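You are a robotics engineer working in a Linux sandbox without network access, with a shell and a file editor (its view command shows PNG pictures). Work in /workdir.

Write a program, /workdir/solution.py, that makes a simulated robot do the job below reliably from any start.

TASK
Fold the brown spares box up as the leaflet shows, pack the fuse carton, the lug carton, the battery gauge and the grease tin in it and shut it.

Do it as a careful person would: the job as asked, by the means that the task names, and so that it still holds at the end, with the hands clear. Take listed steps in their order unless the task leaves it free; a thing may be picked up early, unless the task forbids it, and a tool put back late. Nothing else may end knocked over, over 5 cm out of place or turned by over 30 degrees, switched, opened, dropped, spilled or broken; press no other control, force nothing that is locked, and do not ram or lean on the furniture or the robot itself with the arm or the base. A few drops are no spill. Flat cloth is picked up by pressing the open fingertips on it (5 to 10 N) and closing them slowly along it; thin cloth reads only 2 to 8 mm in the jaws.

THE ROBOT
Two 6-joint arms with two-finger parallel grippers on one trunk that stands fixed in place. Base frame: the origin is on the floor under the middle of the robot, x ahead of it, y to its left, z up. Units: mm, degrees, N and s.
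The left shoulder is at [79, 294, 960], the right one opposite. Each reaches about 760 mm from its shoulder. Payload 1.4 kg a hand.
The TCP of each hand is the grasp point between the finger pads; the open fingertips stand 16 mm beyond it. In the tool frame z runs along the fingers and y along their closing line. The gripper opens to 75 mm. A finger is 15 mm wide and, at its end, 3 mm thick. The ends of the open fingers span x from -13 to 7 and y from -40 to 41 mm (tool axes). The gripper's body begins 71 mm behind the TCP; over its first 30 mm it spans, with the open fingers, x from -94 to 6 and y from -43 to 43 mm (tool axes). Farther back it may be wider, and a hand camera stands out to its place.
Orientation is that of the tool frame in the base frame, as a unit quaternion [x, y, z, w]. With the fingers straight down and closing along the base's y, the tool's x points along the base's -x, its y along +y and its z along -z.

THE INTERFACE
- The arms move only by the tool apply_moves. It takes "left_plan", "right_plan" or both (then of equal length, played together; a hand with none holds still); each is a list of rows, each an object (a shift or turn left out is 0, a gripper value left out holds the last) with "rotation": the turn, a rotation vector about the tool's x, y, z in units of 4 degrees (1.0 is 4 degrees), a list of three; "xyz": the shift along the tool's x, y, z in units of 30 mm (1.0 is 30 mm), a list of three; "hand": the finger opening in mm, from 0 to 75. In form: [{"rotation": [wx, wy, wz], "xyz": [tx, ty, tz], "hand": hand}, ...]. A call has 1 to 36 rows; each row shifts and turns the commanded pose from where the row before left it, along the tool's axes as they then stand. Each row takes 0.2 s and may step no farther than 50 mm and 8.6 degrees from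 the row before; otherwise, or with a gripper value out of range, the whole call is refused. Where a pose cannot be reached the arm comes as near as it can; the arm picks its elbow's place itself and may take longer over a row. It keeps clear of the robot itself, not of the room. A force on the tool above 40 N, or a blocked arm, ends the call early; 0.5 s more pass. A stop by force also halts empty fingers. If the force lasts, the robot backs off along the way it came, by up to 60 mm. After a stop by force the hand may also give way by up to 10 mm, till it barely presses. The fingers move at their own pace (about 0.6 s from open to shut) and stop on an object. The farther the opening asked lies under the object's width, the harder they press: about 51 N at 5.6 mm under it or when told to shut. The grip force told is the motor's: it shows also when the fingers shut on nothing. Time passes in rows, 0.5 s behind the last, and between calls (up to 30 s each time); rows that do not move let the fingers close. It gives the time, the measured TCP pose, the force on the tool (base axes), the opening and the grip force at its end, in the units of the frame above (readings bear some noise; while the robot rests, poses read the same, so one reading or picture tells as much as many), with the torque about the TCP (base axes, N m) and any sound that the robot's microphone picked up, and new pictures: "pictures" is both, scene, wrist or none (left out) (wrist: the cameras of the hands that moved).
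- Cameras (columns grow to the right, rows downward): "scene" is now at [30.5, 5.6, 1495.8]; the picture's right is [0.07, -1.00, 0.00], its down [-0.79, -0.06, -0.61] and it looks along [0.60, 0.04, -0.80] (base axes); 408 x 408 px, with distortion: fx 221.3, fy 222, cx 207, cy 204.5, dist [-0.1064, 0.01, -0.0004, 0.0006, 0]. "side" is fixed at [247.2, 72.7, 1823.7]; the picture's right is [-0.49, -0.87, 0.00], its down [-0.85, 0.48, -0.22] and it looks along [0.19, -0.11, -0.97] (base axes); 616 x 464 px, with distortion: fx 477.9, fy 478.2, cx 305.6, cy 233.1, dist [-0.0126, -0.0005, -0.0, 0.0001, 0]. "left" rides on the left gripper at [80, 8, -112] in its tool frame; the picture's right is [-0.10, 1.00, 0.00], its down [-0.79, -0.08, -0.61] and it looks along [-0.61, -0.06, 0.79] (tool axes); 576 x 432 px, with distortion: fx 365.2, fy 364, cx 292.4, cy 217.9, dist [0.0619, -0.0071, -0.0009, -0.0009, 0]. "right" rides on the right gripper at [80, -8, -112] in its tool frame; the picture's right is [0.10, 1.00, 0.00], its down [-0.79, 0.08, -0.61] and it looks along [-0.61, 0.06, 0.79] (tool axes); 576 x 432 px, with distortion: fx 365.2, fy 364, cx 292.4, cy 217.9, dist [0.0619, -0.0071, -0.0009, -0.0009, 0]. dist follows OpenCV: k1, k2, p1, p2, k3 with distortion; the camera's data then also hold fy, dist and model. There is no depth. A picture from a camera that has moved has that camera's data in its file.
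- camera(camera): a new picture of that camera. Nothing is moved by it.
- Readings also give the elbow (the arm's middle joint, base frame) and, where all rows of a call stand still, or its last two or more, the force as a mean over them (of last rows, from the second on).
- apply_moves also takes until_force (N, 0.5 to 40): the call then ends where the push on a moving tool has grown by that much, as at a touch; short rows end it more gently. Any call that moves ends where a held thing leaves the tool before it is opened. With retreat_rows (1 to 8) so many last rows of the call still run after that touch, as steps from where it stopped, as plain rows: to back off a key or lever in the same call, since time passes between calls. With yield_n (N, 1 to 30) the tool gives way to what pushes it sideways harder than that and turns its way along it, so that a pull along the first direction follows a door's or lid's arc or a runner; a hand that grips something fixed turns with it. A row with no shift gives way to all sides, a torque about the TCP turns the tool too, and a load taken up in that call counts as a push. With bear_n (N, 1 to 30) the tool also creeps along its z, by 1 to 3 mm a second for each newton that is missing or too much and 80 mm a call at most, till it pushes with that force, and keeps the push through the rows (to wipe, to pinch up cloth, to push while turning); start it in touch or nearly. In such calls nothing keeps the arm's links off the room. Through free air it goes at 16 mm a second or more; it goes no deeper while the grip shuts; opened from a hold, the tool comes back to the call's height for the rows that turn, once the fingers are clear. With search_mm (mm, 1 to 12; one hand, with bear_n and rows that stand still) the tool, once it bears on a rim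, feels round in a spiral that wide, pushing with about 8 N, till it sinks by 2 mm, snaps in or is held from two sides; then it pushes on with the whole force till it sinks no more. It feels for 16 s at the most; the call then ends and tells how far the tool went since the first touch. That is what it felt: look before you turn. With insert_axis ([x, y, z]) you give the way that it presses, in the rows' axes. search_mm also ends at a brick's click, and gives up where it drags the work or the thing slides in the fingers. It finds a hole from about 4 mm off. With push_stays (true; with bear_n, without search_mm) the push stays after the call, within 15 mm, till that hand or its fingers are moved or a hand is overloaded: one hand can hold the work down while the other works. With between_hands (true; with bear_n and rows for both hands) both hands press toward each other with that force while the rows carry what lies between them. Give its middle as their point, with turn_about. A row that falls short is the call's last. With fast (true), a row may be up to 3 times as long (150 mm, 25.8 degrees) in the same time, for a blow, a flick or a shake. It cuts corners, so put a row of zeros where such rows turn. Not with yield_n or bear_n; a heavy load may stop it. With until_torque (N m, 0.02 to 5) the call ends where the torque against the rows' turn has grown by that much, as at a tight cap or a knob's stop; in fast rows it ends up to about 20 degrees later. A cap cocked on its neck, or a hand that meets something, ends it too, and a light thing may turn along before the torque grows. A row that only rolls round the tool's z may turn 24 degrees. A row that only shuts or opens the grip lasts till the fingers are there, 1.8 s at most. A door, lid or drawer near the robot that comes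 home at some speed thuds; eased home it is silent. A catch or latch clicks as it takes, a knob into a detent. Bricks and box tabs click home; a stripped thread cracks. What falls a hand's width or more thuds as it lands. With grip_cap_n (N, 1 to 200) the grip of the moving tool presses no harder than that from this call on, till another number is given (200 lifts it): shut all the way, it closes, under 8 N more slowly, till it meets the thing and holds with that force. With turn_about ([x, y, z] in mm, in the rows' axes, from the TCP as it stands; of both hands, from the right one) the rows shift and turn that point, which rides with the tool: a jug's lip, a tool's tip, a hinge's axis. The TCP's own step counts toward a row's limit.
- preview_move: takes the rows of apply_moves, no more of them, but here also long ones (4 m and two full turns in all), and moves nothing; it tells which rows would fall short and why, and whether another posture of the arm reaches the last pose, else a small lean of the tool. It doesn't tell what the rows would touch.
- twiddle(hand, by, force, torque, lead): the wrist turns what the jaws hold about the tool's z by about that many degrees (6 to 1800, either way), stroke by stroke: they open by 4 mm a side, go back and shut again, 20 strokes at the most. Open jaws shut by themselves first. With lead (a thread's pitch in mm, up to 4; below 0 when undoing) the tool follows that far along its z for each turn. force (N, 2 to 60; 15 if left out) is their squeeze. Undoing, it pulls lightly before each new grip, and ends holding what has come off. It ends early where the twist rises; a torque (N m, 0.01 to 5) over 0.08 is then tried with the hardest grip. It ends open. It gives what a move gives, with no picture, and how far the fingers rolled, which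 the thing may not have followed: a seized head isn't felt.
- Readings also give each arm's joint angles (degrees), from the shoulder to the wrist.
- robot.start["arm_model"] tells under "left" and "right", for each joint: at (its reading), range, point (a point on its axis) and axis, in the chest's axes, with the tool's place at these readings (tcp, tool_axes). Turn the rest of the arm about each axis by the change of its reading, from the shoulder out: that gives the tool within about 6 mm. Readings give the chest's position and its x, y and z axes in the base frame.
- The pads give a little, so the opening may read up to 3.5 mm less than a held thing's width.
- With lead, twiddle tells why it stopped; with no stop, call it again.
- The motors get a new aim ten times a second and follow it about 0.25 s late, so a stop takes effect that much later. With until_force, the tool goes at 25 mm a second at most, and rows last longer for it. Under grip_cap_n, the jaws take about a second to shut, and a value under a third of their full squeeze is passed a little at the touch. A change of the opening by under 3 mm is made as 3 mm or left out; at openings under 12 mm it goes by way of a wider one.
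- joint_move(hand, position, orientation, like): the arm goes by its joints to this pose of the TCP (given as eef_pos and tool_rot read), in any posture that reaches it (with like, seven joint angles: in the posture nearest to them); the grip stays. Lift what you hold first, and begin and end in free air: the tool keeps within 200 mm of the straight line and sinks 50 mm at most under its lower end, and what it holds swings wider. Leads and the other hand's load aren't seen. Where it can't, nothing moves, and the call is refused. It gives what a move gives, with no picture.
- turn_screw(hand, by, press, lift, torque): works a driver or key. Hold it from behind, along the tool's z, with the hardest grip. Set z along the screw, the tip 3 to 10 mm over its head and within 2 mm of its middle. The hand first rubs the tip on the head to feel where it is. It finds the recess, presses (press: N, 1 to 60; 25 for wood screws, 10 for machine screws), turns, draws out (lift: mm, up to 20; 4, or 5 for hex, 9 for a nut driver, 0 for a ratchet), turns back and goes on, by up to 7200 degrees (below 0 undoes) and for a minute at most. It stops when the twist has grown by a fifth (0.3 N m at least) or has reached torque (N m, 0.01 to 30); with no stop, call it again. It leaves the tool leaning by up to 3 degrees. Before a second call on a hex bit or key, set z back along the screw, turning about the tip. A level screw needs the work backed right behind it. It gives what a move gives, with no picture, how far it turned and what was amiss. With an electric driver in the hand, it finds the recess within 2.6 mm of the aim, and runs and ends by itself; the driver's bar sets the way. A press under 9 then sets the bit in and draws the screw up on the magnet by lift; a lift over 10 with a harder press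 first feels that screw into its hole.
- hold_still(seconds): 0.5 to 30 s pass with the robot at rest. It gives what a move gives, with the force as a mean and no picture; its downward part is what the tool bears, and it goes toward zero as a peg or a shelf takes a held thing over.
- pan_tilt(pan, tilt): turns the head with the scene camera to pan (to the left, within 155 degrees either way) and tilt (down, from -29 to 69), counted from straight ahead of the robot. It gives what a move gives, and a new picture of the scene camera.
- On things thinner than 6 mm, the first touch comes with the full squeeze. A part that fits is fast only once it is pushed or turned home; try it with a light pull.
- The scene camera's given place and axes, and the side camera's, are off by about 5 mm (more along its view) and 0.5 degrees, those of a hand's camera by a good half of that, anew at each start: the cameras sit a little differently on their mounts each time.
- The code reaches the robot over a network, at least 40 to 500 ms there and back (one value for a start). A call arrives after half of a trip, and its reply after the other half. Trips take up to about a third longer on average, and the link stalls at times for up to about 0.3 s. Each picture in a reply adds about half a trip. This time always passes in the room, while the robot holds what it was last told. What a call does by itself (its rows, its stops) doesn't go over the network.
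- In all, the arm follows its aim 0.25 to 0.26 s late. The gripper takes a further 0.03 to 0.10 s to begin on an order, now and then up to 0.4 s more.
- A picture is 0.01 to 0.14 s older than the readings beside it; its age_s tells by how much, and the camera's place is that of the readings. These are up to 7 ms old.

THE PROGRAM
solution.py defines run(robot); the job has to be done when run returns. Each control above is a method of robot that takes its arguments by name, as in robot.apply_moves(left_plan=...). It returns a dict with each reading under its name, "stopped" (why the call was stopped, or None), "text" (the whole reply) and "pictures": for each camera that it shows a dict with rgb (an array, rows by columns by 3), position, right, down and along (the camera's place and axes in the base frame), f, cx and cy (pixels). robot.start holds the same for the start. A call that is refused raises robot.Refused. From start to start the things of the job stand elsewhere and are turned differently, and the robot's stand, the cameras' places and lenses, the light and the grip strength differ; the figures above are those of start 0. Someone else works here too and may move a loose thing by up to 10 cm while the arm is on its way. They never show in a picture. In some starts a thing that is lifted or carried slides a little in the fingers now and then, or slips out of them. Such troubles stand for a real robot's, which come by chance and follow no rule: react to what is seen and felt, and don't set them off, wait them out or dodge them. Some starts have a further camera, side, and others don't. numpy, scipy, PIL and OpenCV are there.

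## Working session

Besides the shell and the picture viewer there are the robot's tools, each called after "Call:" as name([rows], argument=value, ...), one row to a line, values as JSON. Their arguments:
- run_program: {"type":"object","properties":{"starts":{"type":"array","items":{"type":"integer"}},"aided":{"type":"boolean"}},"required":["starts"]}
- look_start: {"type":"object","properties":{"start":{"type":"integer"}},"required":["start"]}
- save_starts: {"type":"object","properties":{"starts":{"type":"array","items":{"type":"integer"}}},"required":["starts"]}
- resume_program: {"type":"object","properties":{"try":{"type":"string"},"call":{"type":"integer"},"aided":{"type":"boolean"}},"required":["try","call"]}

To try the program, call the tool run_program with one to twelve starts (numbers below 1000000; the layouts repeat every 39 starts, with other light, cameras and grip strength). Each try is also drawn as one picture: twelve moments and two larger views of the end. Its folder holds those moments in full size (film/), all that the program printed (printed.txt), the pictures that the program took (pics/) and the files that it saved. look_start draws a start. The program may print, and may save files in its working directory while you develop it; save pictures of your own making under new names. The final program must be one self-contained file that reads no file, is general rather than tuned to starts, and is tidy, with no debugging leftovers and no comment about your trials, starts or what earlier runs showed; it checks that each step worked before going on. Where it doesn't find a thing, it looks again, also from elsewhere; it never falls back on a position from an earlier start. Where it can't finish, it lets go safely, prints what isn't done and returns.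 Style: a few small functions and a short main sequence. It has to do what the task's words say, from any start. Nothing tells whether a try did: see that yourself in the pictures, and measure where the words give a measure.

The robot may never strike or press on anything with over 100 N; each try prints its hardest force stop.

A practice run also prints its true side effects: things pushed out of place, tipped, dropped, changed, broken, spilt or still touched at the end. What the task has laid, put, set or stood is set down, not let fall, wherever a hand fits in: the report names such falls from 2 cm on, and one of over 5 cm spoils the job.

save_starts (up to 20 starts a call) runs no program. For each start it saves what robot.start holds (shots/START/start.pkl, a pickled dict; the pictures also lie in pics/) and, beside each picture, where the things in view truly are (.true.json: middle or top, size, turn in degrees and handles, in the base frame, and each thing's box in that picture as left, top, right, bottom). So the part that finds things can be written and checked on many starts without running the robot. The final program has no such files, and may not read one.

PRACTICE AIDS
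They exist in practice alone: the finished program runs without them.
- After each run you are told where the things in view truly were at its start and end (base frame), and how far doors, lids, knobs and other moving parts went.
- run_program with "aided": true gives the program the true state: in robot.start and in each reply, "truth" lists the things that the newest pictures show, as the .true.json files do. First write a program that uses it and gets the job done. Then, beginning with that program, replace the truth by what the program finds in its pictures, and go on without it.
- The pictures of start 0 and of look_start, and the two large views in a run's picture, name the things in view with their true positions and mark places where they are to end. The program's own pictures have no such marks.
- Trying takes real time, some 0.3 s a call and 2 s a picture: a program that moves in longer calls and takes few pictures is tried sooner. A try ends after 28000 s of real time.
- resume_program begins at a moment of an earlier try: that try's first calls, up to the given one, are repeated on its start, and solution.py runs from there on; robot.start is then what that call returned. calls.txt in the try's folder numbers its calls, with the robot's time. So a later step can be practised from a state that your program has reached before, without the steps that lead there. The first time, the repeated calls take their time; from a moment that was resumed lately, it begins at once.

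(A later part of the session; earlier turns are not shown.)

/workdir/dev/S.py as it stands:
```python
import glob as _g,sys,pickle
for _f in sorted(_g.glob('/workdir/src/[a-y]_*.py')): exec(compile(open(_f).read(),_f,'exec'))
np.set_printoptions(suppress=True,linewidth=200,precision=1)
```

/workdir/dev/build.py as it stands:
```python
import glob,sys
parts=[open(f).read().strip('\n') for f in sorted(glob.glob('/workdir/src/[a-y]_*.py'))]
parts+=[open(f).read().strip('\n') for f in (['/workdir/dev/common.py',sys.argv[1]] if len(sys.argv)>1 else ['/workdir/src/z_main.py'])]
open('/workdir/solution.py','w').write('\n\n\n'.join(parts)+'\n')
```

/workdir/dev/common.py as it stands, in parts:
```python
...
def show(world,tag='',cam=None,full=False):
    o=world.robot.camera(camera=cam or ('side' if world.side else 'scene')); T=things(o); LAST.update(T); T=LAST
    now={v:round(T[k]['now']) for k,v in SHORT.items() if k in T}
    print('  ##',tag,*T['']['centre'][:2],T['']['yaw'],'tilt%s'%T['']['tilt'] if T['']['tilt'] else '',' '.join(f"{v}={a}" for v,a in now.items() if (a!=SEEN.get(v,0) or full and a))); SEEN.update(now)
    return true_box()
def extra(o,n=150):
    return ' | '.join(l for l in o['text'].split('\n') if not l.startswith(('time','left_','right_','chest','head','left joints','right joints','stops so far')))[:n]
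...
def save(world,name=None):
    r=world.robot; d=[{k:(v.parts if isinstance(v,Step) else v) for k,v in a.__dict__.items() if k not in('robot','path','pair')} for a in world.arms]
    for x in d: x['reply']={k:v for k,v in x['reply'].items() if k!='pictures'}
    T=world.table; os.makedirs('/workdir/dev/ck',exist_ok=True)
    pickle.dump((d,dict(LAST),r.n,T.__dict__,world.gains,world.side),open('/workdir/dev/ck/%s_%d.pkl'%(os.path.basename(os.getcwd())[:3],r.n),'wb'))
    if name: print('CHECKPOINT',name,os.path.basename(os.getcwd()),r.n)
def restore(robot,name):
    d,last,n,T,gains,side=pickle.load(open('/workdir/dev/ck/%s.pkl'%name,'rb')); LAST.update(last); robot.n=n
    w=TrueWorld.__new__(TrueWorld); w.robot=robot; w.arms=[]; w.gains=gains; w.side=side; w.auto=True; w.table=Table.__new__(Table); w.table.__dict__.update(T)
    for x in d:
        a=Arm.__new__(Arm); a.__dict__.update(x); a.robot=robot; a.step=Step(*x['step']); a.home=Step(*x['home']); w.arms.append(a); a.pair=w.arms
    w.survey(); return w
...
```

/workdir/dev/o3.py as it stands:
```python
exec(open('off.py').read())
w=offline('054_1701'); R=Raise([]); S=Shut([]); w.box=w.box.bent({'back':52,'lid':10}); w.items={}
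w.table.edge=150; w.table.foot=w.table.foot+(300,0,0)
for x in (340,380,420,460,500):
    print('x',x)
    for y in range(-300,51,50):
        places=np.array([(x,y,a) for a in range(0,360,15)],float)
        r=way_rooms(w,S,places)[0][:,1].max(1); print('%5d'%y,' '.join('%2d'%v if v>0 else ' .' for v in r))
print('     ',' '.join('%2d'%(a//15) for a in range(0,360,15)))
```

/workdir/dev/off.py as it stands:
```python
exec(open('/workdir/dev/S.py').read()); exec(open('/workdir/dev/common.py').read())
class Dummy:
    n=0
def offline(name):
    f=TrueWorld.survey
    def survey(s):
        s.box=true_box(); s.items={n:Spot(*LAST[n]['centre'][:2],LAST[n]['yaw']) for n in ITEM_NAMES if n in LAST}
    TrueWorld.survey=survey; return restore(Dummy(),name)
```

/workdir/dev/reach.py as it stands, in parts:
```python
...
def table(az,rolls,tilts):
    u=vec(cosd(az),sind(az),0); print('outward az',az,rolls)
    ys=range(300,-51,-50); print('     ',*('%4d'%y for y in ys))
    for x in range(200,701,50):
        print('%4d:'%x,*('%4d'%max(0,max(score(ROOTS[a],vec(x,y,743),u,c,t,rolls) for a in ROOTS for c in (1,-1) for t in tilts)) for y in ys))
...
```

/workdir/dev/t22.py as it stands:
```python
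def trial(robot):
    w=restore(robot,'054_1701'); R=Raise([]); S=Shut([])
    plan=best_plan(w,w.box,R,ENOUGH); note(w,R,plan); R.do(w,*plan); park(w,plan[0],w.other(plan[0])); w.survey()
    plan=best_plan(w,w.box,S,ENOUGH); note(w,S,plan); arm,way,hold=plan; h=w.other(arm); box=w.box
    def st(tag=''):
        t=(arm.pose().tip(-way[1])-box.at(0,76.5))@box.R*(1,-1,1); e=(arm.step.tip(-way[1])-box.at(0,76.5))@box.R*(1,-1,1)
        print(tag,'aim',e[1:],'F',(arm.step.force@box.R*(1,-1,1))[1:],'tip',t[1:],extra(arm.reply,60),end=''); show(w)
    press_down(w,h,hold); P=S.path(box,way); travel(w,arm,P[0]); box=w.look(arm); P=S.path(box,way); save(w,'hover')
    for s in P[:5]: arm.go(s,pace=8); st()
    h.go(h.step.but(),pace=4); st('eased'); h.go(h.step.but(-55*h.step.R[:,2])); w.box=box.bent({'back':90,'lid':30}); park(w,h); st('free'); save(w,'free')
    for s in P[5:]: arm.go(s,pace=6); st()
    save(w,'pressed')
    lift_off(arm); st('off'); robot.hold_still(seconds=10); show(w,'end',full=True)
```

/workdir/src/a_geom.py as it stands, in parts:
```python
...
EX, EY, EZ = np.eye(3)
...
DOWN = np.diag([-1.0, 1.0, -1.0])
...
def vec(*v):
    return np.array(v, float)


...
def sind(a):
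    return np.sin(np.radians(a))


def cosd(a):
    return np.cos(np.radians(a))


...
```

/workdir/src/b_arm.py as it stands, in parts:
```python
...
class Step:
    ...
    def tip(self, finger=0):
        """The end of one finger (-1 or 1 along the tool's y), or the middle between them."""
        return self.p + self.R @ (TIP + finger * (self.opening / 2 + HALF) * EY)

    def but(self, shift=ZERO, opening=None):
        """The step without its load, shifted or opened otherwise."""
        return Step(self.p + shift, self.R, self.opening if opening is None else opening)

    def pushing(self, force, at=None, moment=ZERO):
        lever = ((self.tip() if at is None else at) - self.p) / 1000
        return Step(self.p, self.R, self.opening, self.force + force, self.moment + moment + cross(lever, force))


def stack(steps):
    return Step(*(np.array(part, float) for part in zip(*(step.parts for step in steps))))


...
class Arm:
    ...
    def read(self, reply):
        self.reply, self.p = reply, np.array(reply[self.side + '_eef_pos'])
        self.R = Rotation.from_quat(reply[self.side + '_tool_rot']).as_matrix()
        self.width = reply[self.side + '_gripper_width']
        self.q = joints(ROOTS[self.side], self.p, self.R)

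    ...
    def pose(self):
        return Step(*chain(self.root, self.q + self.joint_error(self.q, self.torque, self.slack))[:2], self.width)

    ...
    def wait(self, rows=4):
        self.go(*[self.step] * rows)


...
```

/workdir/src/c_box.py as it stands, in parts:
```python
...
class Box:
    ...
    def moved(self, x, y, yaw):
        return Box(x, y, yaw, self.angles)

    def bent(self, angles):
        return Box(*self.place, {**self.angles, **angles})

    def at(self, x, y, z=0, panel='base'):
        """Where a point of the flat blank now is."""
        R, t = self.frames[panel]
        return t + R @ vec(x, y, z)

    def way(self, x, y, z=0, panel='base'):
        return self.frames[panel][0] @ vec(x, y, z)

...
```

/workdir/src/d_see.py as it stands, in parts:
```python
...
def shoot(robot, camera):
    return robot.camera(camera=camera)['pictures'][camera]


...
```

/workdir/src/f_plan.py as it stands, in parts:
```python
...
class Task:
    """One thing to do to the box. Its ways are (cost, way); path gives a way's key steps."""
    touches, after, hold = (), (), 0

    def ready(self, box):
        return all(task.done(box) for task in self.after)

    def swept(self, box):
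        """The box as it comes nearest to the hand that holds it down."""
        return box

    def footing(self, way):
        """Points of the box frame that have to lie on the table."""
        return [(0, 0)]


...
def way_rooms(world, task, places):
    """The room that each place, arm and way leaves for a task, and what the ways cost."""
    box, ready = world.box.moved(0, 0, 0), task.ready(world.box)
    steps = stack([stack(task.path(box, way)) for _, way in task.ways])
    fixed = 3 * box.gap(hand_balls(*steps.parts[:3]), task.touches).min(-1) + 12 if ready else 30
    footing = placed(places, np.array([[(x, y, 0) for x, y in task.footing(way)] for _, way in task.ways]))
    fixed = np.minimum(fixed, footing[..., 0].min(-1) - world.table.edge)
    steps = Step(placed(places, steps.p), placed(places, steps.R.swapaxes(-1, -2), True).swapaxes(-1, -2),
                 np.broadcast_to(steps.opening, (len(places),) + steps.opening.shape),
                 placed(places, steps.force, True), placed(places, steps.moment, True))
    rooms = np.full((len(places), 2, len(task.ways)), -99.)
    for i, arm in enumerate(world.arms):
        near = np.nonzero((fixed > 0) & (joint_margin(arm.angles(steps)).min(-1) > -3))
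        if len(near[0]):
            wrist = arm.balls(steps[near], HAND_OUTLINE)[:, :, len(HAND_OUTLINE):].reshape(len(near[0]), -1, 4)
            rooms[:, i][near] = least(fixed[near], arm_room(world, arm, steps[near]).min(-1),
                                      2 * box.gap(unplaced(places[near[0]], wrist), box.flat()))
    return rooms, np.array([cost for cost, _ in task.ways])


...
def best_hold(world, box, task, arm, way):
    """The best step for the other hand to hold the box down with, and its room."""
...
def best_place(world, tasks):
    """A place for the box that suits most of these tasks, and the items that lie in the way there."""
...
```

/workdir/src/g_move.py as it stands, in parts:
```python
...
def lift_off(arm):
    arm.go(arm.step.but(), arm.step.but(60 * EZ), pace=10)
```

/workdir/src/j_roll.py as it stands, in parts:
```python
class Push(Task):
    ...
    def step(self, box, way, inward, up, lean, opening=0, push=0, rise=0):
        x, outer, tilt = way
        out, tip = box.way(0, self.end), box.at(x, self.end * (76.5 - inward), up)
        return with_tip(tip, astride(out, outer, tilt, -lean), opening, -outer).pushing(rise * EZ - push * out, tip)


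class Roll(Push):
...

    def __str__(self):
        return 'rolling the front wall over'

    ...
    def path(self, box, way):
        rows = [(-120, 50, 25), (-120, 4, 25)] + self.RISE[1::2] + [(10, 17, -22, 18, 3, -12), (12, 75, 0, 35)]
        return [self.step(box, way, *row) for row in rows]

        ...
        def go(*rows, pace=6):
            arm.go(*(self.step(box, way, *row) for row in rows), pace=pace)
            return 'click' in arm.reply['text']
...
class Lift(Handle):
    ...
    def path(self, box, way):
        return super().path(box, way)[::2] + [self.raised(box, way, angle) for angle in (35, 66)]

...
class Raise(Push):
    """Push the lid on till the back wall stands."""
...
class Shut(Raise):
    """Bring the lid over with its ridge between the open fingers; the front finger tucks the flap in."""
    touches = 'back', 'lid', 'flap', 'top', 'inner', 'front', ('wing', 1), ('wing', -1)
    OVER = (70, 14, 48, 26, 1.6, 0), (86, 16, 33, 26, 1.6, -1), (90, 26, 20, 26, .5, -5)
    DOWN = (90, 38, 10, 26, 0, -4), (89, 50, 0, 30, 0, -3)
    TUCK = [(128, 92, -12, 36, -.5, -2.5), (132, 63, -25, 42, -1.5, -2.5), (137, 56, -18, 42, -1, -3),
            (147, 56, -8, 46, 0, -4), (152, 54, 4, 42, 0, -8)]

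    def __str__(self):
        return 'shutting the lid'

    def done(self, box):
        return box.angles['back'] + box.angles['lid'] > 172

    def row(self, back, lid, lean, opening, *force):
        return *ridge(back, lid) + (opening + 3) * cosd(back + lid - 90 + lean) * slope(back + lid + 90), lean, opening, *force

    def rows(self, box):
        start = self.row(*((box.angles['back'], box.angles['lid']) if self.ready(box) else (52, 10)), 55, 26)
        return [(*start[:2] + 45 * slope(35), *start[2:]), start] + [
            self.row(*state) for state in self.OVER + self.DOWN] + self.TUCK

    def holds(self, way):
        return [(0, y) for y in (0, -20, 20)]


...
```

```bash
cd /workdir && python3 - <<'E'
s=open('src/j_roll.py').read()
i=s.index('    DOWN = (90, 38'); j=s.index('    def __str__',i)
s=s[:i]+'''    DOWN = (90, 38, 14, 26, 0, -4), (89, 50, 7, 38, 0, -3), (88, 62, 0, 56, 0, -3)
    TUCK = [(134, 68, -7, 70, -1.5, -4), (135, 57, -7, 70, -1.5, -4), (143, 55, -2, 70, 0, -5), (150, 55, 3, 60, 0, -8)]

'''+s[j:]
open('src/j_roll.py','w').write(s)
E
cd dev; python3 o3.py | cut -c1-60; cat > o2.py <<'E'
exec(open('off.py').read())
w=offline('054_1701'); R=Raise([]); S=Shut([R])
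print(best_place(w,[R,S])); w.box=w.box.bent({'back':52,'lid':10}); print(best_place(w,[S]), w.table.edge)
E
python3 o2.py
```

```text
x 340
 -300  .  . 12  6  2  0  .  0  2  6 13  .  .  .  .  .  .  . 
 -250  .  .  .  2  2  0  .  0  2  9 25  6  .  .  .  .  .  . 
 -200  .  .  .  2  2  0  .  .  2 11 25 26  .  .  .  .  .  . 
 -150  .  .  .  .  2  0  .  .  2 21 30 30 21  .  .  .  .  . 
 -100  .  .  .  .  2  0  .  .  . 21 30 30 30  8  .  .  .  . 
  -50  .  .  .  .  0  0  .  0  0 19 30 30 30 30  .  .  .  . 
    0  .  .  .  .  .  0  .  0  2 11 24 30 30 30  5  .  .  . 
   50  .  .  .  .  .  0  .  0  2  9 14 25 30 30 22  .  .  . 
x 380
 -300  .  . 23 24 11  2  .  2 12 24 24  .  .  .  .  .  .  . 
 -250  .  .  3 24  5  2  2  2 12 30 30 11  .  .  .  .  .  . 
 -200  .  .  . 21  5  2  2  . 12 30 30 30  .  .  .  .  .  . 
 -150  .  .  .  4  2  2  2  2 12 30 30 30 21  .  .  .  .  . 
 -100  .  .  .  .  2  2  2  2 11 30 30 30 30  2  .  .  .  . 
  -50  .  .  .  .  2  2  2  2  3 26 30 30 30 26  .  .  .  . 
    0  .  .  .  .  .  2  2  2  6 15 20 30 30 30  .  .  .  . 
   50  .  .  .  .  .  2  2  2  6  1  5 23 30 30  7  .  .  . 
x 420
 -300  .  . 30 30 30 12  2 12 30 30 30  .  .  .  .  .  .  . 
 -250  .  . 12 30 30 12  3 12 30 30 30 16  .  .  .  .  .  . 
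 -200  .  .  . 30 28 12  3 12 30 30 30 30  .  .  .  .  .  . 
 -150  .  .  . 17 22  8  3  4 26 30 30 30 21  .  .  .  .  . 
 -100  .  .  .  . 22  8  3  5 16 27 30 30 30  .  .  .  .  . 
  -50  .  .  .  . 22  5  3  9 10 18 26 30 30 18  .  .  .  . 
    0  .  .  .  .  8  5  3  9  9  7 19 30 30 30  .  .  .  . 
   50  .  .  .  .  .  3  2  .  .  .  .  . 25 30  .  .  .  . 
x 460
 -300  .  . 30 30 30 28 15 28 30 30 30  .  .  .  .  .  .  . 
 -250  .  . 22 30 30 30 21 28 30 30 30 21  .  .  .  .  .  . 
 -200  .  .  . 30 30 30 22 16 27 30 30 30  .  .  .  .  .  . 
 -150  .  .  . 30 30 30 22 15 19 29 30 30 19  .  .  .  .  . 
 -100  .  .  .  8 30 30 22 14 13 20 30 30 30  .  .  .  .  . 
  -50  .  .  .  . 30 26 21 14  4 10 25 30 30  3  .  .  .  . 
    0  .  .  .  . 29 21 17 12  .  . 13 18 30 30  .  .  .  . 
   50  .  .  .  .  .  .  .  .  .  .  .  .  . 17  .  .  .  . 
x 500
 -300  .  . 30 30 30 21 18 21 30 30 30  .  .  .  .  .  .  . 
 -250  .  . 30 30 30 24 18 17 24 30 30 24  .  .  .  .  .  . 
 -200  .  .  2 30 30 30 15 13 18 30 30 30  .  .  .  .  .  . 
 -150  .  .  . 30 30 30 18 11 12 26 30 30 13  .  .  .  .  . 
 -100  .  .  . 18 30 30 18  7  . 11 30 30 30  .  .  .  .  . 
  -50  .  .  .  . 30 22  .  .  .  .  . 22 30  .  .  .  .  . 
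    0  .  .  .  . 18  .  .  .  .  .  .  .  .  5  .  .  .  . 
   50  .  .  .  .  .  .  .  .  .  .  .  .  .  .  .  .  .  . 
       0  1  2  3  4  5  6  7  8  9 10 11 12 13 14 15 16 17 
(array([400.,  50., 173.]), [])Traceback (most recent call last):
  File "/workdir/dev/o2.py", line 3, in <module>
    print(best_place(w,[R,S])); w.box=w.box.bent({'back':52,'lid':10}); print(best_place(w,[S]), w.table.edge)
                                                                              ~~~~~~~~~~^^^^^^^
  File "/workdir/src/f_plan.py", line 148, in best_place
    raise Trouble('there is no place on the table where the arms can do the next fold')
Trouble: there is no place on the table where the arms can do the next fold
```

```bash
cd /workdir && python3 - <<'E'
s=open('src/f_plan.py').read()
s=s.replace("touches, after, hold = (), (), 0","touches, after, hold, held = (), (), 0, None")
s=s.replace("stack(task.path(box, way))\n    steps, room","stack(task.path(box, way)[:task.held])\n    steps, room")
open('src/f_plan.py','w').write(s)
s=open('src/j_roll.py').read()
s=s.replace("""('wing', 1), ('wing', -1)
    OVER""","""('wing', 1), ('wing', -1)
    held = 5
    OVER""")
open('src/j_roll.py','w').write(s)
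E
cd dev; cat >> o2.py <<'E'
for pl in ((400,50,173),(400,0,180),(390,-20,180)):
    b=w.box.moved(*pl); print(pl,way_rooms(w,S,vec(*pl)[None])[0].max(2),best_hold(w,b,S,w.arms[1],(0,-1,0))[1],best_hold(w,b,R,w.arms[1],(0,-1,0))[1])
E
python3 o2.py
```

```text
(array([400.,  50., 173.]), [])
(array([400.,  50., 173.]), []) 278.0
(400, 50, 173) [[-99.   29.7]] 8.386370980819368 11.887845228603055
(400, 0, 180) [[-99.  30.]] 9.17078149521258 11.426107477537485
(390, -20, 180) [[-99.  30.]] 9.170781495214822 11.426107477537485
```

```bash
cd /workdir && sed -i "s/w=restore(robot,'054_1701'); R=Raise(\[\]); S=Shut(\[\])/w=restore(robot,'054_1701'); R=Raise([]); S=Shut([]); slide(w,vec(395,20,178)); w.survey()/" dev/t22.py && python3 dev/build.py dev/t22.py
```

```text
(no output)
```

Call:
resume_program(try="054_start0", call=1701, aided=true)

```text
start 0: the program ran to its end; ended at 3910 s after 64 calls; force stops 0; side effects: spares lid is still touched; picture: runs/057_start0/film.png
truly, at the start (base frame, mm): brown spares box middle [416.0, 65.0, 741.0], turned -169.0 degrees; fuse carton middle [366.0, 419.0, 749.0], turned 59.0 degrees; brown spares box inside top [416.0, 64.0, 743.0], turned -169.0 degrees; lug carton middle [524.0, 359.0, 750.0], turned -31.0 degrees; battery gauge middle [457.0, -380.0, 750.0], turned 108.0 degrees; grease tin middle [522.0, -293.0, 749.0], turned 139.0 degrees; brown spares box inner wall middle [385.0, 217.0, 741.0], turned to 0.0 degrees (shut 90.0, open 0.0); brown spares box wall top middle [390.0, 191.0, 741.0], turned to -0.0 degrees (shut 90.0, open 0.0); brown spares box front wall middle [396.0, 164.0, 741.0], turned to -0.0 degrees (shut 90.0, open 0.0); brown spares box right front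 ear middle [277.0, 142.0, 741.0], turned to -0.0 degrees (shut 90.0, open 0.0); brown spares box right side middle [297.0, 42.0, 741.0], turned to 0.0 degrees (shut 90.0, open 0.0); brown spares box left front ear middle [514.0, 189.0, 741.0], turned to -0.0 degrees (shut 90.0, open 0.0); brown spares box left side middle [534.0, 89.0, 741.0], turned to 0.0 degrees (shut 90.0, open 0.0); brown spares box back wall middle [435.0, -33.0, 741.0], turned to -0.0 degrees (shut 90.0, open 0.0); brown spares box right back ear middle [317.0, -57.0, 741.0], turned to 0.0 degrees (shut 90.0, open 0.0); brown spares box left back ear middle [553.0, -9.0, 741.0], turned to 0.0 degrees (shut 90.0, open 0.0)
truly, at the end (base frame, mm): brown spares box middle [396.0, 35.0, 741.0], turned -179.0 degrees; fuse carton middle [366.0, 419.0, 749.0], turned 59.0 degrees; lug carton middle [524.0, 359.0, 750.0], turned -31.0 degrees; battery gauge middle [457.0, -380.0, 750.0], turned 108.0 degrees; grease tin middle [522.0, -293.0, 749.0], turned 139.0 degrees; brown spares box lid flap middle [396.0, 73.0, 862.0], turned to 92.7 degrees (shut 90.0, open 0.0); brown spares box lid middle [396.0, 6.0, 834.0], turned to 60.8 degrees (shut 90.0, open 0.0); brown spares box wall top middle [395.0, 108.0, 789.0], turned to 94.0 degrees (shut 90.0, open 0.0); brown spares box right lid wing middle [305.0, 19.0, 821.0], turned to 93.3 degrees (shut 90.0, open 0.0); brown spares box inner wall middle [395.0, 104.0, 765.0], turned to 85.1 degrees (shut 90.0, open 0.0); brown spares box front wall middle [395.0, 111.0, 766.0], turned to 89.4 degrees (shut 90.0, open 0.0); brown spares box right side middle [300.0, 34.0, 766.0], turned to 90.5 degrees (shut 90.0, open 0.0); brown spares box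 back wall middle [397.0, -46.0, 765.0], turned to 80.5 degrees (shut 90.0, open 0.0); brown spares box left side middle [493.0, 36.0, 766.0], turned to 89.7 degrees (shut 90.0, open 0.0); leaflet middle [780.0, 30.0, 873.0], turned -84.0 degrees
truly, parts that move: brown spares box inner wall turns from 90 (shut) to 0 (open) degrees: 0 at the start, 0 to 98 on the way, 85.1 at the end; brown spares box wall top turns from 90 (shut) to 0 (open) degrees: -0 at the start, -0 to 94.1 on the way, 94 at the end; brown spares box front wall turns from 90 (shut) to 0 (open) degrees: -0 at the start, -0 to 89.6 on the way, 89.4 at the end; brown spares box right front ear turns from 90 (shut) to 0 (open) degrees: -0 at the start, -0 to -0 on the way, -0 at the end; brown spares box right side turns from 90 (shut) to 0 (open) degrees: 0 at the start, 0 to 90.6 on the way, 90.5 at the end; brown spares box left front ear turns from 90 (shut) to 0 (open) degrees: -0 at the start, -0 to -0 on the way, -0 at the end; brown spares box left side turns from 90 (shut) to 0 (open) degrees: 0 at the start, 0 to 89.7 on the way, 89.7 at the end; brown spares box back wall turns from 90 (shut) to 0 (open) degrees: -0 at the start, -0 to 90.5 on the way, 80.5 at the end
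```

```bash
cd /workdir; dev/p 200 | sed 's/np.float64//g; s/array//g'
```

```text
  ## survey 436.0 60.0 173.0  iw=98 wt=81 fw=90 rfe=90 lfe=92 rbe=87 lbe=86 rs=90 ls=89 bw=18 lid=-1 flap=85 rw=89 lw=91
  ## look 436.0 60.0 173.0  
  ## look 391.0 22.0 179.0  rs=91
  ## survey 391.0 22.0 179.0  
DO raising the back wall right (0, -1, 0) (([40.,  0.,  3.]), ([-0.4,  0.3, -0.9]))
   call 1713 t 3805 cpu 1
  ## look 392.0 21.0 178.0  iw=88 wt=91 fw=89
  ## look 394.0 23.0 178.0 tilt1 iw=85 wt=94 rbe=90 lbe=90 rs=90 ls=90 bw=39 lid=5
  ## survey 393.0 24.0 179.0  
DO shutting the lid right (0, -1, -15) (([  0., -20.,   3.]), ([-0.2,  0.2, -1. ]))
   call 1727 t 3845 cpu 1
  ## look 393.0 24.0 179.0  bw=38
CHECKPOINT hover 057_start0 1732
 aim [-160.9  174.5] F [-0.  0.] tip [-161.5  171.8]   ##  393.0 24.0 179.0  
 aim [-124.1  148.7] F [-0.  0.] tip [-126.6  149. ]   ##  393.0 24.0 179.0  
 aim [-10.  191.2] F [1.6 0. ] tip [ -9.8 195.9]   ##  394.0 24.0 179.0 tilt2 bw=73 lid=9 flap=93
 aim [ 46.4 185.1] F [ 1.6 -1. ] tip [ 42.2 188.4]   ##  394.0 24.0 179.0 tilt1 bw=86 lid=14 flap=95 rw=87
 aim [ 80.8 169.3] F [ 0.5 -5. ] tip [ 53.4 165.4]   ##  395.0 25.0 179.0  bw=87 lid=17 flap=134 rw=86
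eased aim [ 80.8 169.3] F [ 0.5 -5. ] tip [ 53.5 165.4]   ##  395.0 25.0 179.0  bw=88 lid=16 rw=87
free aim [ 80.8 169.3] F [ 0.5 -5. ] tip [ 64.1 162.4]   ##  391.0 31.0 -177.0  bw=90 flap=138 rw=94
CHECKPOINT free 057_start0 1747
 aim [102.1 151.3] F [-0. -4.] tip [ 87.7 148.6]   ##  391.0 31.0 -177.0  lid=29 flap=139
 aim [122.1 126.1] F [-0. -3.] tip [115.7 126.3]   ##  391.0 33.0 -177.0  lid=44 flap=129
 aim [136.9  95.5] F [-0. -3.] tip [136.8  97.2]   ##  391.0 32.0 -178.0  lid=58 flap=113
 aim [134.  68.] F [-1.5 -4. ] tip [117.   59.2]   ##  389.0 -4.0 -178.0  lid=75 flap=102
 aim [135.  57.] F [-1.5 -4. ] tip [116.4  47.6]   ##  389.0 -5.0 -178.0  fw=90 bw=89 lid=85 flap=100
 aim [143.  55.] F [-0. -5.] tip [117.4  47. ]   ##  389.0 -5.0 -178.0  bw=88 lid=89 flap=98
 aim [150.  55.] F [-0. -8.] tip [116.8  46.5]   ##  389.0 -6.0 -179.0  fw=89 bw=87 lid=93 flap=97 rw=93
CHECKPOINT pressed 057_start0 1761
off aim [150. 115.] F [-0.  0.] tip [143.1 115.9]   ##  396.0 35.0 -179.0  bw=81 lid=61 flap=93
  ## end 396.0 35.0 -179.0  iw=85 wt=94 fw=89 rfe=90 lfe=92 rbe=90 lbe=90 rs=90 ls=90 bw=80 lid=61 flap=93 rw=93 lw=91
```

```bash
cd /workdir && cat > dev/t23.py <<'E'
def trial(robot):
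    w=restore(robot,'057_1761'); S=Shut([]); arm=w.arms[1]; way=(0,-1,0)
    lift_off(arm); box=show(w,'off',full=True)
    def st(tag=''):
        t=(arm.pose().tip(-way[1])-box.at(0,76.5))@box.R*(1,-1,1); e=(arm.step.tip(-way[1])-box.at(0,76.5))@box.R*(1,-1,1)
        print(tag,'aim',e[1:],'F',(arm.step.force@box.R*(1,-1,1))[1:],'tip',t[1:],extra(arm.reply,60),end=''); show(w)
    arm.go(arm.step.but(50*EZ)); arm.go(S.step(box,way,95,165,10,0)); save(w,'above')
    for r in ((95,130,10,0),(108,95,10,0,0,-2),(116,72,10,0,0,-2.5),(120,58,10,0,0,-3),(121,51,10,0,0,-5),(121,51,10,0,0,-10),(121,51,10,0,0,-16)):
        arm.go(S.step(box,way,*r),pace=5); st()
    save(w,'pressed')
    for r in ((121,51,10,0,0,-4),(121,51,10,0,0,0),(121,58,10,0,0,0),(121,70,10,0,0,0),(121,130,10,0,0,0)):
        arm.go(S.step(box,way,*r),pace=5); st()
    robot.hold_still(seconds=20); show(w,'end',full=True); shoot(robot,'right')
E
python3 dev/build.py dev/t23.py
```

```text
(no output)
```

Call:
resume_program(try="057_start0", call=1761, aided=true)

```text
start 0: the program ran to its end; ended at 3949 s after 32 calls; force stops 0; side effects: none; picture: runs/058_start0/film.png
truly, at the start (base frame, mm): brown spares box middle [416.0, 65.0, 741.0], turned -169.0 degrees; fuse carton middle [366.0, 419.0, 749.0], turned 59.0 degrees; brown spares box inside top [416.0, 64.0, 743.0], turned -169.0 degrees; lug carton middle [524.0, 359.0, 750.0], turned -31.0 degrees; battery gauge middle [457.0, -380.0, 750.0], turned 108.0 degrees; grease tin middle [522.0, -293.0, 749.0], turned 139.0 degrees; brown spares box inner wall middle [385.0, 217.0, 741.0], turned to 0.0 degrees (shut 90.0, open 0.0); brown spares box wall top middle [390.0, 191.0, 741.0], turned to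 -0.0 degrees (shut 90.0, open 0.0); brown spares box front wall middle [396.0, 164.0, 741.0], turned to -0.0 degrees (shut 90.0, open 0.0); brown spares box right front ear middle [277.0, 142.0, 741.0], turned to -0.0 degrees (shut 90.0, open 0.0); brown spares box right side middle [297.0, 42.0, 741.0], turned to 0.0 degrees (shut 90.0, open 0.0); brown spares box left front ear middle [514.0, 189.0, 741.0], turned to -0.0 degrees (shut 90.0, open 0.0); brown spares box left side middle [534.0, 89.0, 741.0], turned to 0.0 degrees (shut 90.0, open 0.0); brown spares box back wall middle [435.0, -33.0, 741.0], turned to -0.0 degrees (shut 90.0, open 0.0); brown spares box right back ear middle [317.0, -57.0, 741.0], turned to 0.0 degrees (shut 90.0, open 0.0); brown spares box left back ear middle [553.0, -9.0, 741.0], turned to 0.0 degrees (shut 90.0, open 0.0)
truly, at the end (base frame, mm): brown spares box middle [395.0, 44.0, 741.0], turned 179.0 degrees; fuse carton middle [366.0, 419.0, 749.0], turned 59.0 degrees; brown spares box inside top [395.0, 43.0, 743.0], turned 179.0 degrees; lug carton middle [524.0, 359.0, 750.0], turned -31.0 degrees; battery gauge middle [457.0, -380.0, 750.0], turned 108.0 degrees; grease tin middle [522.0, -293.0, 749.0], turned 139.0 degrees; brown spares box wall top middle [397.0, 118.0, 789.0], turned to 94.0 degrees (shut 90.0, open 0.0); brown spares box lid flap middle [394.0, -34.0, 913.0], turned to 93.0 degrees (shut 90.0, open 0.0); brown spares box inner wall middle [397.0, 114.0, 765.0], turned to 85.1 degrees (shut 90.0, open 0.0); brown spares box front wall middle [397.0, 121.0, 766.0], turned to 89.4 degrees (shut 90.0, open 0.0); brown spares box lid middle [394.0, -61.0, 845.0], turned to 53.1 degrees (shut 90.0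, open 0.0); brown spares box right lid wing middle [303.0, -41.0, 846.0], turned to 93.3 degrees (shut 90.0, open 0.0); brown spares box right side middle [299.0, 46.0, 766.0], turned to 90.5 degrees (shut 90.0, open 0.0); brown spares box left lid wing middle [485.0, -44.0, 846.0], turned to 91.2 degrees (shut 90.0, open 0.0); brown spares box left side middle [492.0, 43.0, 766.0], turned to 89.7 degrees (shut 90.0, open 0.0); brown spares box right back ear middle [325.0, -28.0, 765.0], turned to 89.3 degrees (shut 90.0, open 0.0)
truly, parts that move: brown spares box inner wall turns from 90 (shut) to 0 (open) degrees: 0 at the start, 0 to 98 on the way, 85.1 at the end; brown spares box wall top turns from 90 (shut) to 0 (open) degrees: -0 at the start, -0 to 94.1 on the way, 94 at the end; brown spares box front wall turns from 90 (shut) to 0 (open) degrees: -0 at the start, -0 to 89.6 on the way, 89.4 at the end; brown spares box right front ear turns from 90 (shut) to 0 (open) degrees: -0 at the start, -0 to -0 on the way, -0 at the end; brown spares box right side turns from 90 (shut) to 0 (open) degrees: 0 at the start, 0 to 90.6 on the way, 90.5 at the end; brown spares box left front ear turns from 90 (shut) to 0 (open) degrees: -0 at the start, -0 to -0 on the way, -0 at the end; brown spares box left side turns from 90 (shut) to 0 (open) degrees: 0 at the start, 0 to 89.7 on the way, 89.7 at the end; brown spares box back wall turns from 90 (shut) to 0 (open) degrees: -0 at the start, -0 to 90.5 on the way, 42.4 at the end
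```

```bash
cd /workdir; dev/p 200 | sed 's/np.float64//g; s/array//g'
```

```text
  ## survey 389.0 -6.0 -179.0  iw=85 wt=94 fw=89 rfe=90 lfe=92 rbe=90 lbe=90 rs=90 ls=90 bw=87 lid=93 flap=97 rw=93 lw=91
  ## off 396.0 33.0 -180.0  iw=85 wt=94 fw=89 rfe=90 lfe=92 rbe=90 lbe=90 rs=90 ls=90 bw=81 lid=61 flap=93 rw=93 lw=91
CHECKPOINT above 058_start0 1766
 aim [ 95. 130.] F [-0.  0.] tip [ 90.8 130.6]   ##  395.0 44.0 179.0  bw=51 lid=54
 aim [108.  95.] F [-0. -2.] tip [102.3  91.9]   ##  395.0 44.0 179.0  lid=56 flap=94
 aim [116.  72.] F [-0.  -2.5] tip [110.5  69. ]   ##  395.0 44.0 179.0  bw=40 lid=75 flap=112
 aim [120.  58.] F [-0. -3.] tip [112.1  48.9]   ##  395.0 44.0 179.0  rbe=89 bw=42 lid=53 flap=93
 aim [121.  51.] F [-0. -5.] tip [107.5  33.1]   ##  395.0 44.0 179.0  
 aim [121.  51.] F [ -0. -10.] tip [98.6 13.8]   ##  395.0 44.0 179.0  
 aim [121.  51.] F [ -0. -16.] tip [94.1  5.6]   ##  395.0 44.0 179.0  
CHECKPOINT pressed 058_start0 1780
 aim [121.  51.] F [-0. -4.] tip [109.9  35.6]   ##  395.0 44.0 179.0  
 aim [121.  51.] F [-0.  0.] tip [118.3  51.5]   ##  395.0 44.0 179.0  
 aim [121.  58.] F [-0.  0.] tip [118.1  56.8]   ##  395.0 44.0 179.0  
 aim [121.  70.] F [-0.  0.] tip [118.1  69.4]   ##  395.0 44.0 179.0  
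 aim [121. 130.] F [-0.  0.] tip [118.6 127.8]   ##  395.0 44.0 179.0  
  ## end 395.0 44.0 179.0  iw=85 wt=94 fw=89 rfe=90 lfe=92 rbe=89 lbe=90 rs=90 ls=90 bw=42 lid=53 flap=93 rw=93 lw=91
```

```bash
cd /workdir && cat > dev/t23.py <<'E'
def trial(robot):
    w=restore(robot,'057_1761'); S=Shut([]); arm=w.arms[1]; way=(0,-1,-15); box=w.box
    def st(tag=''):
        t=(arm.pose().tip(way[1])-box.at(0,76.5))@box.R*(1,-1,1); e=(arm.step.tip(way[1])-box.at(0,76.5))@box.R*(1,-1,1)
        print(tag,'aim',e[1:],'F',(arm.step.force@box.R*(1,-1,1))[1:],'rear tip',t,extra(arm.reply,60),end=''); show(w)
    def rear(r,z,lean,op,down):
        return S.step(box,way,r+(op+3)*cosd(lean),z+(op+3)*sind(lean),lean,op).pushing(-down*EZ,box.at(0,76.5-r,z))
    st()
    for r in ((90,52,3,60,8),(90,52,20,60,8),(90,52,20,0,8),(100,52,15,0,8),(115,52,10,0,8),(125,52,10,0,8),(125,52,10,0,16),(125,52,10,0,22)):
        arm.go(rear(*r),pace=5); arm.wait(); st()
    save(w,'pressed')
    for r in ((125,52,10,0,4),(125,52,10,0,0),(125,58,10,0,0),(125,70,10,0,0),(120,130,10,0,0),(120,190,10,0,0)):
        arm.go(rear(*r),pace=5); st()
    robot.hold_still(seconds=20); show(w,'end',full=True); shoot(robot,'right')
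E
python3 dev/build.py dev/t23.py
```

```text
(no output)
```

Call:
resume_program(try="057_start0", call=1761, aided=true)

```text
start 0: the program ran to its end; ended at 3965 s after 41 calls; force stops 0; side effects: none; picture: runs/059_start0/film.png
truly, at the start (base frame, mm): brown spares box middle [416.0, 65.0, 741.0], turned -169.0 degrees; fuse carton middle [366.0, 419.0, 749.0], turned 59.0 degrees; brown spares box inside top [416.0, 64.0, 743.0], turned -169.0 degrees; lug carton middle [524.0, 359.0, 750.0], turned -31.0 degrees; battery gauge middle [457.0, -380.0, 750.0], turned 108.0 degrees; grease tin middle [522.0, -293.0, 749.0], turned 139.0 degrees; brown spares box inner wall middle [385.0, 217.0, 741.0], turned to 0.0 degrees (shut 90.0, open 0.0); brown spares box wall top middle [390.0, 191.0, 741.0], turned to -0.0 degrees (shut 90.0, open 0.0); brown spares box front wall middle [396.0, 164.0, 741.0], turned to -0.0 degrees (shut 90.0, open 0.0); brown spares box right front ear middle [277.0, 142.0, 741.0], turned to -0.0 degrees (shut 90.0, open 0.0); brown spares box right side middle [297.0, 42.0, 741.0], turned to 0.0 degrees (shut 90.0, open 0.0); brown spares box left front ear middle [514.0, 189.0, 741.0], turned to -0.0 degrees (shut 90.0, open 0.0); brown spares box left side middle [534.0, 89.0, 741.0], turned to 0.0 degrees (shut 90.0, open 0.0); brown spares box back wall middle [435.0, -33.0, 741.0], turned to -0.0 degrees (shut 90.0, open 0.0); brown spares box right back ear middle [317.0, -57.0, 741.0], turned to 0.0 degrees (shut 90.0, open 0.0); brown spares box left back ear middle [553.0, -9.0, 741.0], turned to 0.0 degrees (shut 90.0, open 0.0)
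truly, at the end (base frame, mm): brown spares box middle [388.0, 12.0, 741.0], turned 180.0 degrees; fuse carton middle [366.0, 419.0, 749.0], turned 59.0 degrees; brown spares box inside top [388.0, 10.0, 743.0], turned 180.0 degrees; lug carton middle [524.0, 359.0, 750.0], turned -31.0 degrees; battery gauge middle [457.0, -380.0, 750.0], turned 108.0 degrees; grease tin middle [522.0, -293.0, 749.0], turned 139.0 degrees; brown spares box lid flap middle [387.0, -31.0, 908.0], turned to 92.3 degrees (shut 90.0, open 0.0); brown spares box lid middle [387.0, -72.0, 847.0], turned to 57.3 degrees (shut 90.0, open 0.0); brown spares box right lid wing middle [296.0, -53.0, 844.0], turned to 93.1 degrees (shut 90.0, open 0.0); brown spares box wall top middle [388.0, 86.0, 789.0], turned to 94.0 degrees (shut 90.0, open 0.0); brown spares box inner wall middle [388.0, 82.0, 765.0], turned to 85.1 degrees (shut 90.0, open 0.0); brown spares box front wall middle [388.0, 89.0, 766.0], turned to 89.4 degrees (shut 90.0, open 0.0); brown spares box right side middle [291.0, 12.0, 766.0], turned to 90.5 degrees (shut 90.0, open 0.0); brown spares box left side middle [484.0, 12.0, 766.0], turned to 89.7 degrees (shut 90.0, open 0.0); brown spares box back wall middle [387.0, -80.0, 760.0], turned to 51.2 degrees (shut 90.0, open 0.0); leaflet middle [780.0, 30.0, 873.0], turned -84.0 degrees
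truly, parts that move: brown spares box inner wall turns from 90 (shut) to 0 (open) degrees: 0 at the start, 0 to 85.1 on the way, 85.1 at the end; brown spares box wall top turns from 90 (shut) to 0 (open) degrees: -0 at the start, -0 to 94.1 on the way, 94 at the end; brown spares box front wall turns from 90 (shut) to 0 (open) degrees: -0 at the start, -0 to 89.4 on the way, 89.4 at the end; brown spares box right front ear turns from 90 (shut) to 0 (open) degrees: -0 at the start, -0 to -0 on the way, -0 at the end; brown spares box right side turns from 90 (shut) to 0 (open) degrees: 0 at the start, 0 to 90.5 on the way, 90.5 at the end; brown spares box left front ear turns from 90 (shut) to 0 (open) degrees: -0 at the start, -0 to -0 on the way, -0 at the end; brown spares box left side turns from 90 (shut) to 0 (open) degrees: 0 at the start, 0 to 89.7 on the way, 89.7 at the end; brown spares box back wall turns from 90 (shut) to 0 (open) degrees: -0 at the start, -0 to 90.5 on the way, 51.2 at the end
```

```bash
cd /workdir; dev/p 200 | sed 's/np.float64//g; s/array//g'
```

```text
  ## survey 389.0 -6.0 -179.0  iw=85 wt=94 fw=89 rfe=90 lfe=92 rbe=90 lbe=90 rs=90 ls=90 bw=87 lid=93 flap=97 rw=93 lw=91
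 aim [117.   51.7] F [-0. -8.] rear tip [ 6.  83.9 50.9]   ##  389.0 -6.0 -179.0  
 aim [90. 52.] F [-0. -8.] rear tip [ 6.2 82.9 47.9]   ##  388.0 -5.0 -179.0  bw=88 lid=95
 aim [90. 52.] F [-0. -8.] rear tip [ 6.5 82.6 48.5]   ##  388.0 -5.0 -179.0  
 aim [90. 52.] F [-0. -8.] rear tip [ 9.2 87.9 47.6]   ##  387.0 -6.0 -179.0  flap=95
 aim [100.  52.] F [-0. -8.] rear tip [ 9.5 91.6 47.7]   ##  387.0 -6.0 -179.0  bw=90 lid=93 flap=98
 aim [115.  52.] F [-0. -8.] rear tip [ 9.7 93.1 47.6]   ##  387.0 -6.0 -179.0  lid=92
 aim [125.  52.] F [-0. -8.] rear tip [10.1 94.3 47.9]   ##  387.0 -6.0 -179.0  
 aim [125.  52.] F [ -0. -16.] rear tip [ 9.4 95.4 47.8]   ##  387.0 -6.0 -179.0  flap=99
 aim [125.  52.] F [ -0. -22.] rear tip [10.4 94.9 46.7]   ##  387.0 -6.0 -179.0  flap=100
CHECKPOINT pressed 059_start0 1787
 aim [125.  52.] F [-0. -4.] rear tip [  8.6 112.4  48.6]   ##  387.0 8.0 -180.0  flap=92
 aim [125.  52.] F [-0.  0.] rear tip [  5.8 120.5  53.2]   ##  388.0 10.0 -180.0  bw=89 lid=90
 aim [125.  58.] F [-0.  0.] rear tip [  5.5 121.7  59.4]   ##  388.0 10.0 -180.0  bw=88 lid=88
 aim [125.  70.] F [-0.  0.] rear tip [  4.6 122.4  71.1]   ##  388.0 10.0 -180.0  bw=86 lid=83
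 aim [120. 130.] F [-0.  0.] rear tip [  5.7 116.4 130.4]   ##  388.0 12.0 180.0  bw=82 lid=62
 aim [120. 190.] F [-0.  0.] rear tip [  4.7 116.7 191.8]   ##  388.0 12.0 180.0  bw=51 lid=57
  ## end 388.0 12.0 180.0  iw=85 wt=94 fw=89 rfe=90 lfe=92 rbe=90 lbe=90 rs=90 ls=90 bw=51 lid=57 flap=92 rw=93 lw=91
```

```bash
cd /workdir
ls dev/ck | tr '\n' ' '; grep -v '^$' runs/052_start0/printed.txt | sed 's/np.float64//g; s/array//g' | cut -c1-150 | head -90
```

```text
042_108.pkl 042_134.pkl 042_147.pkl 042_156.pkl 042_207.pkl 042_216.pkl 042_226.pkl 042_239.pkl 042_259.pkl 042_276.pkl 042_289.pkl 042_302.pkl 042_319.pkl 042_338.pkl 042_347.pkl 042_59.pkl 043_107.pkl 043_152.pkl 043_196.pkl 043_240.pkl 043_284.pkl 043_295.pkl 043_338.pkl 043_349.pkl 043_392.pkl 043_403.pkl 043_450.pkl 043_497.pkl 043_536.pkl 043_547.pkl 043_558.pkl 043_569.pkl 043_57.pkl 043_580.pkl 043_594.pkl 043_613.pkl 043_632.pkl 043_683.pkl 043_7.pkl 043_728.pkl 043_771.pkl 043_814.pkl 043_83.pkl 043_857.pkl 043_876.pkl 043_96.pkl 045_633.pkl 045_645.pkl 045_664.pkl 045_684.pkl 046_711.pkl 047_724.pkl 048_751.pkl 048_763.pkl 050_778.pkl 051_769.pkl 051_785.pkl 052_1033.pkl 052_1081.pkl 052_1129.pkl 052_1178.pkl 052_1226.pkl 052_1274.pkl 052_1322.pkl 052_1333.pkl 052_1344.pkl 052_1392.pkl 052_1440.pkl 052_1488.pkl 052_1536.pkl 052_1584.pkl 052_1632.pkl 052_1645.pkl 052_1658.pkl 052_1671.pkl 052_1688.pkl 052_791.pkl 052_830.pkl 052_878.pkl 052_926.pkl 052_937.pkl 052_985.pkl 054_1701.pkl 054_1720.pkl 054_1741.pkl 055_1702.pkl 055_1721.pkl 055_1742.pkl 056_1747.pkl 057_1713.pkl 057_1727.pkl 057_1732.pkl 057_1747.pkl 057_1761.pkl 058_1766.pkl 058_1780.pkl 059_1787.pkl   ## survey 341.0 25.0 172.0  iw=99 wt=80 fw=90 rfe=90 lfe=92 rbe=87 lbe=86 rs=90 ls=90
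  ## survey 341.0 25.0 172.0  
DO lifting the flap right (-24, -1) 
   call 791 t 1750 cpu 0
  ## look 341.0 25.0 172.0  
  ## look 341.0 22.0 172.0  flap=7
  ## look 341.0 20.0 172.0  flap=26
  ## look 341.0 17.0 172.0  flap=40
  ## look 340.0 16.0 172.0  flap=68
DO lifting the left wing right (0, -1) 
   call 830 t 1825 cpu 1
  ## look 340.0 16.0 172.0  
  ## look 340.0 16.0 172.0  lw=5
  ## look 339.0 16.0 172.0  lw=6
  ## look 337.0 16.0 171.0  lw=5
  ## look 336.0 16.0 171.0  lw=6
  ## look 336.0 16.0 172.0  lw=7
DO lifting the left wing right (0, -1) 
   call 878 t 1921 cpu 1
  ## look 336.0 16.0 172.0  
  ## look 334.0 16.0 172.0  lw=5
  ## look 333.0 17.0 171.0  lw=7
  ## look 333.0 17.0 171.0  lw=26
  ## look 333.0 17.0 171.0  lw=39
  ## look 332.0 17.0 171.0  lw=67
DRAG [332.  17. 171.] -> [540.   0. 126.] []
   call 926 t 2017 cpu 5
  ## look 332.0 17.0 171.0  
  ## look 545.0 -3.0 126.0  
  ## survey 545.0 -3.0 126.0  flap=67
DO lifting the right wing right (24, 1) 
   call 937 t 2050 cpu 5
  ## look 545.0 -3.0 126.0  
  ## look 545.0 -2.0 126.0  
  ## look 546.0 -1.0 126.0  
  ## look 545.0 0.0 125.0  
  ## look 545.0 1.0 125.0  
  ## look 545.0 2.0 125.0  
DO lifting the right wing right (24, 1) 
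   call 985 t 2149 cpu 6
  ## look 545.0 2.0 125.0  
  ## look 544.0 4.0 125.0  
  ## look 543.0 5.0 124.0  
  ## look 543.0 5.0 124.0  
  ## look 543.0 7.0 124.0  iw=98
  ## look 543.0 8.0 124.0  
DO lifting the right wing right (24, 1) 
   call 1033 t 2247 cpu 6
  ## look 543.0 8.0 124.0  
  ## look 541.0 11.0 123.0  
  ## look 540.0 13.0 122.0  
  ## look 540.0 13.0 122.0  
  ## look 540.0 15.0 122.0  
  ## look 540.0 16.0 121.0  
DO lifting the right wing right (24, 1) 
   call 1081 t 2346 cpu 6
  ## look 540.0 16.0 121.0  
  ## look 539.0 17.0 121.0  
  ## look 538.0 19.0 120.0  wt=81
  ## look 537.0 21.0 120.0  
  ## look 536.0 24.0 119.0  
  ## look 535.0 26.0 119.0  
DO lifting the right wing right (24, 1) 
   call 1129 t 2443 cpu 6
  ## look 535.0 26.0 119.0  
  ## look 534.0 28.0 118.0  
  ## look 533.0 30.0 118.0  
  ## look 532.0 32.0 117.0  
  ## look 531.0 35.0 116.0  
   !! 1173 stopped in row 2 (right hand): the force on the tool passed its limit at 40 N (the readings are from after the stop); th
again: a move was cut short: stopped in row 2 (right hand): the force on the tool passed its limit at 40 N (the readings are from after the stop); the
  ## survey 530.0 38.0 116.0  
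DO lifting the right wing right (24, 1) 
   call 1178 t 2541 cpu 7
  ## look 530.0 38.0 116.0  
  ## look 530.0 38.0 115.0  
  ## look 530.0 39.0 115.0  
  ## look 530.0 41.0 114.0  
  ## look 530.0 42.0 114.0  
  ## look 530.0 42.0 114.0  
DO lifting the right wing right (24, 1) 
   call 1226 t 2642 cpu 7
  ## look 530.0 42.0 114.0  
  ## look 529.0 43.0 113.0  
  ## look 529.0 43.0 113.0  
  ## look 528.0 44.0 112.0  
  ## look 528.0 45.0 112.0  
  ## look 527.0 45.0 111.0  
DO lifting the right wing right (24, 1) 
   call 1274 t 2743 cpu 7
```

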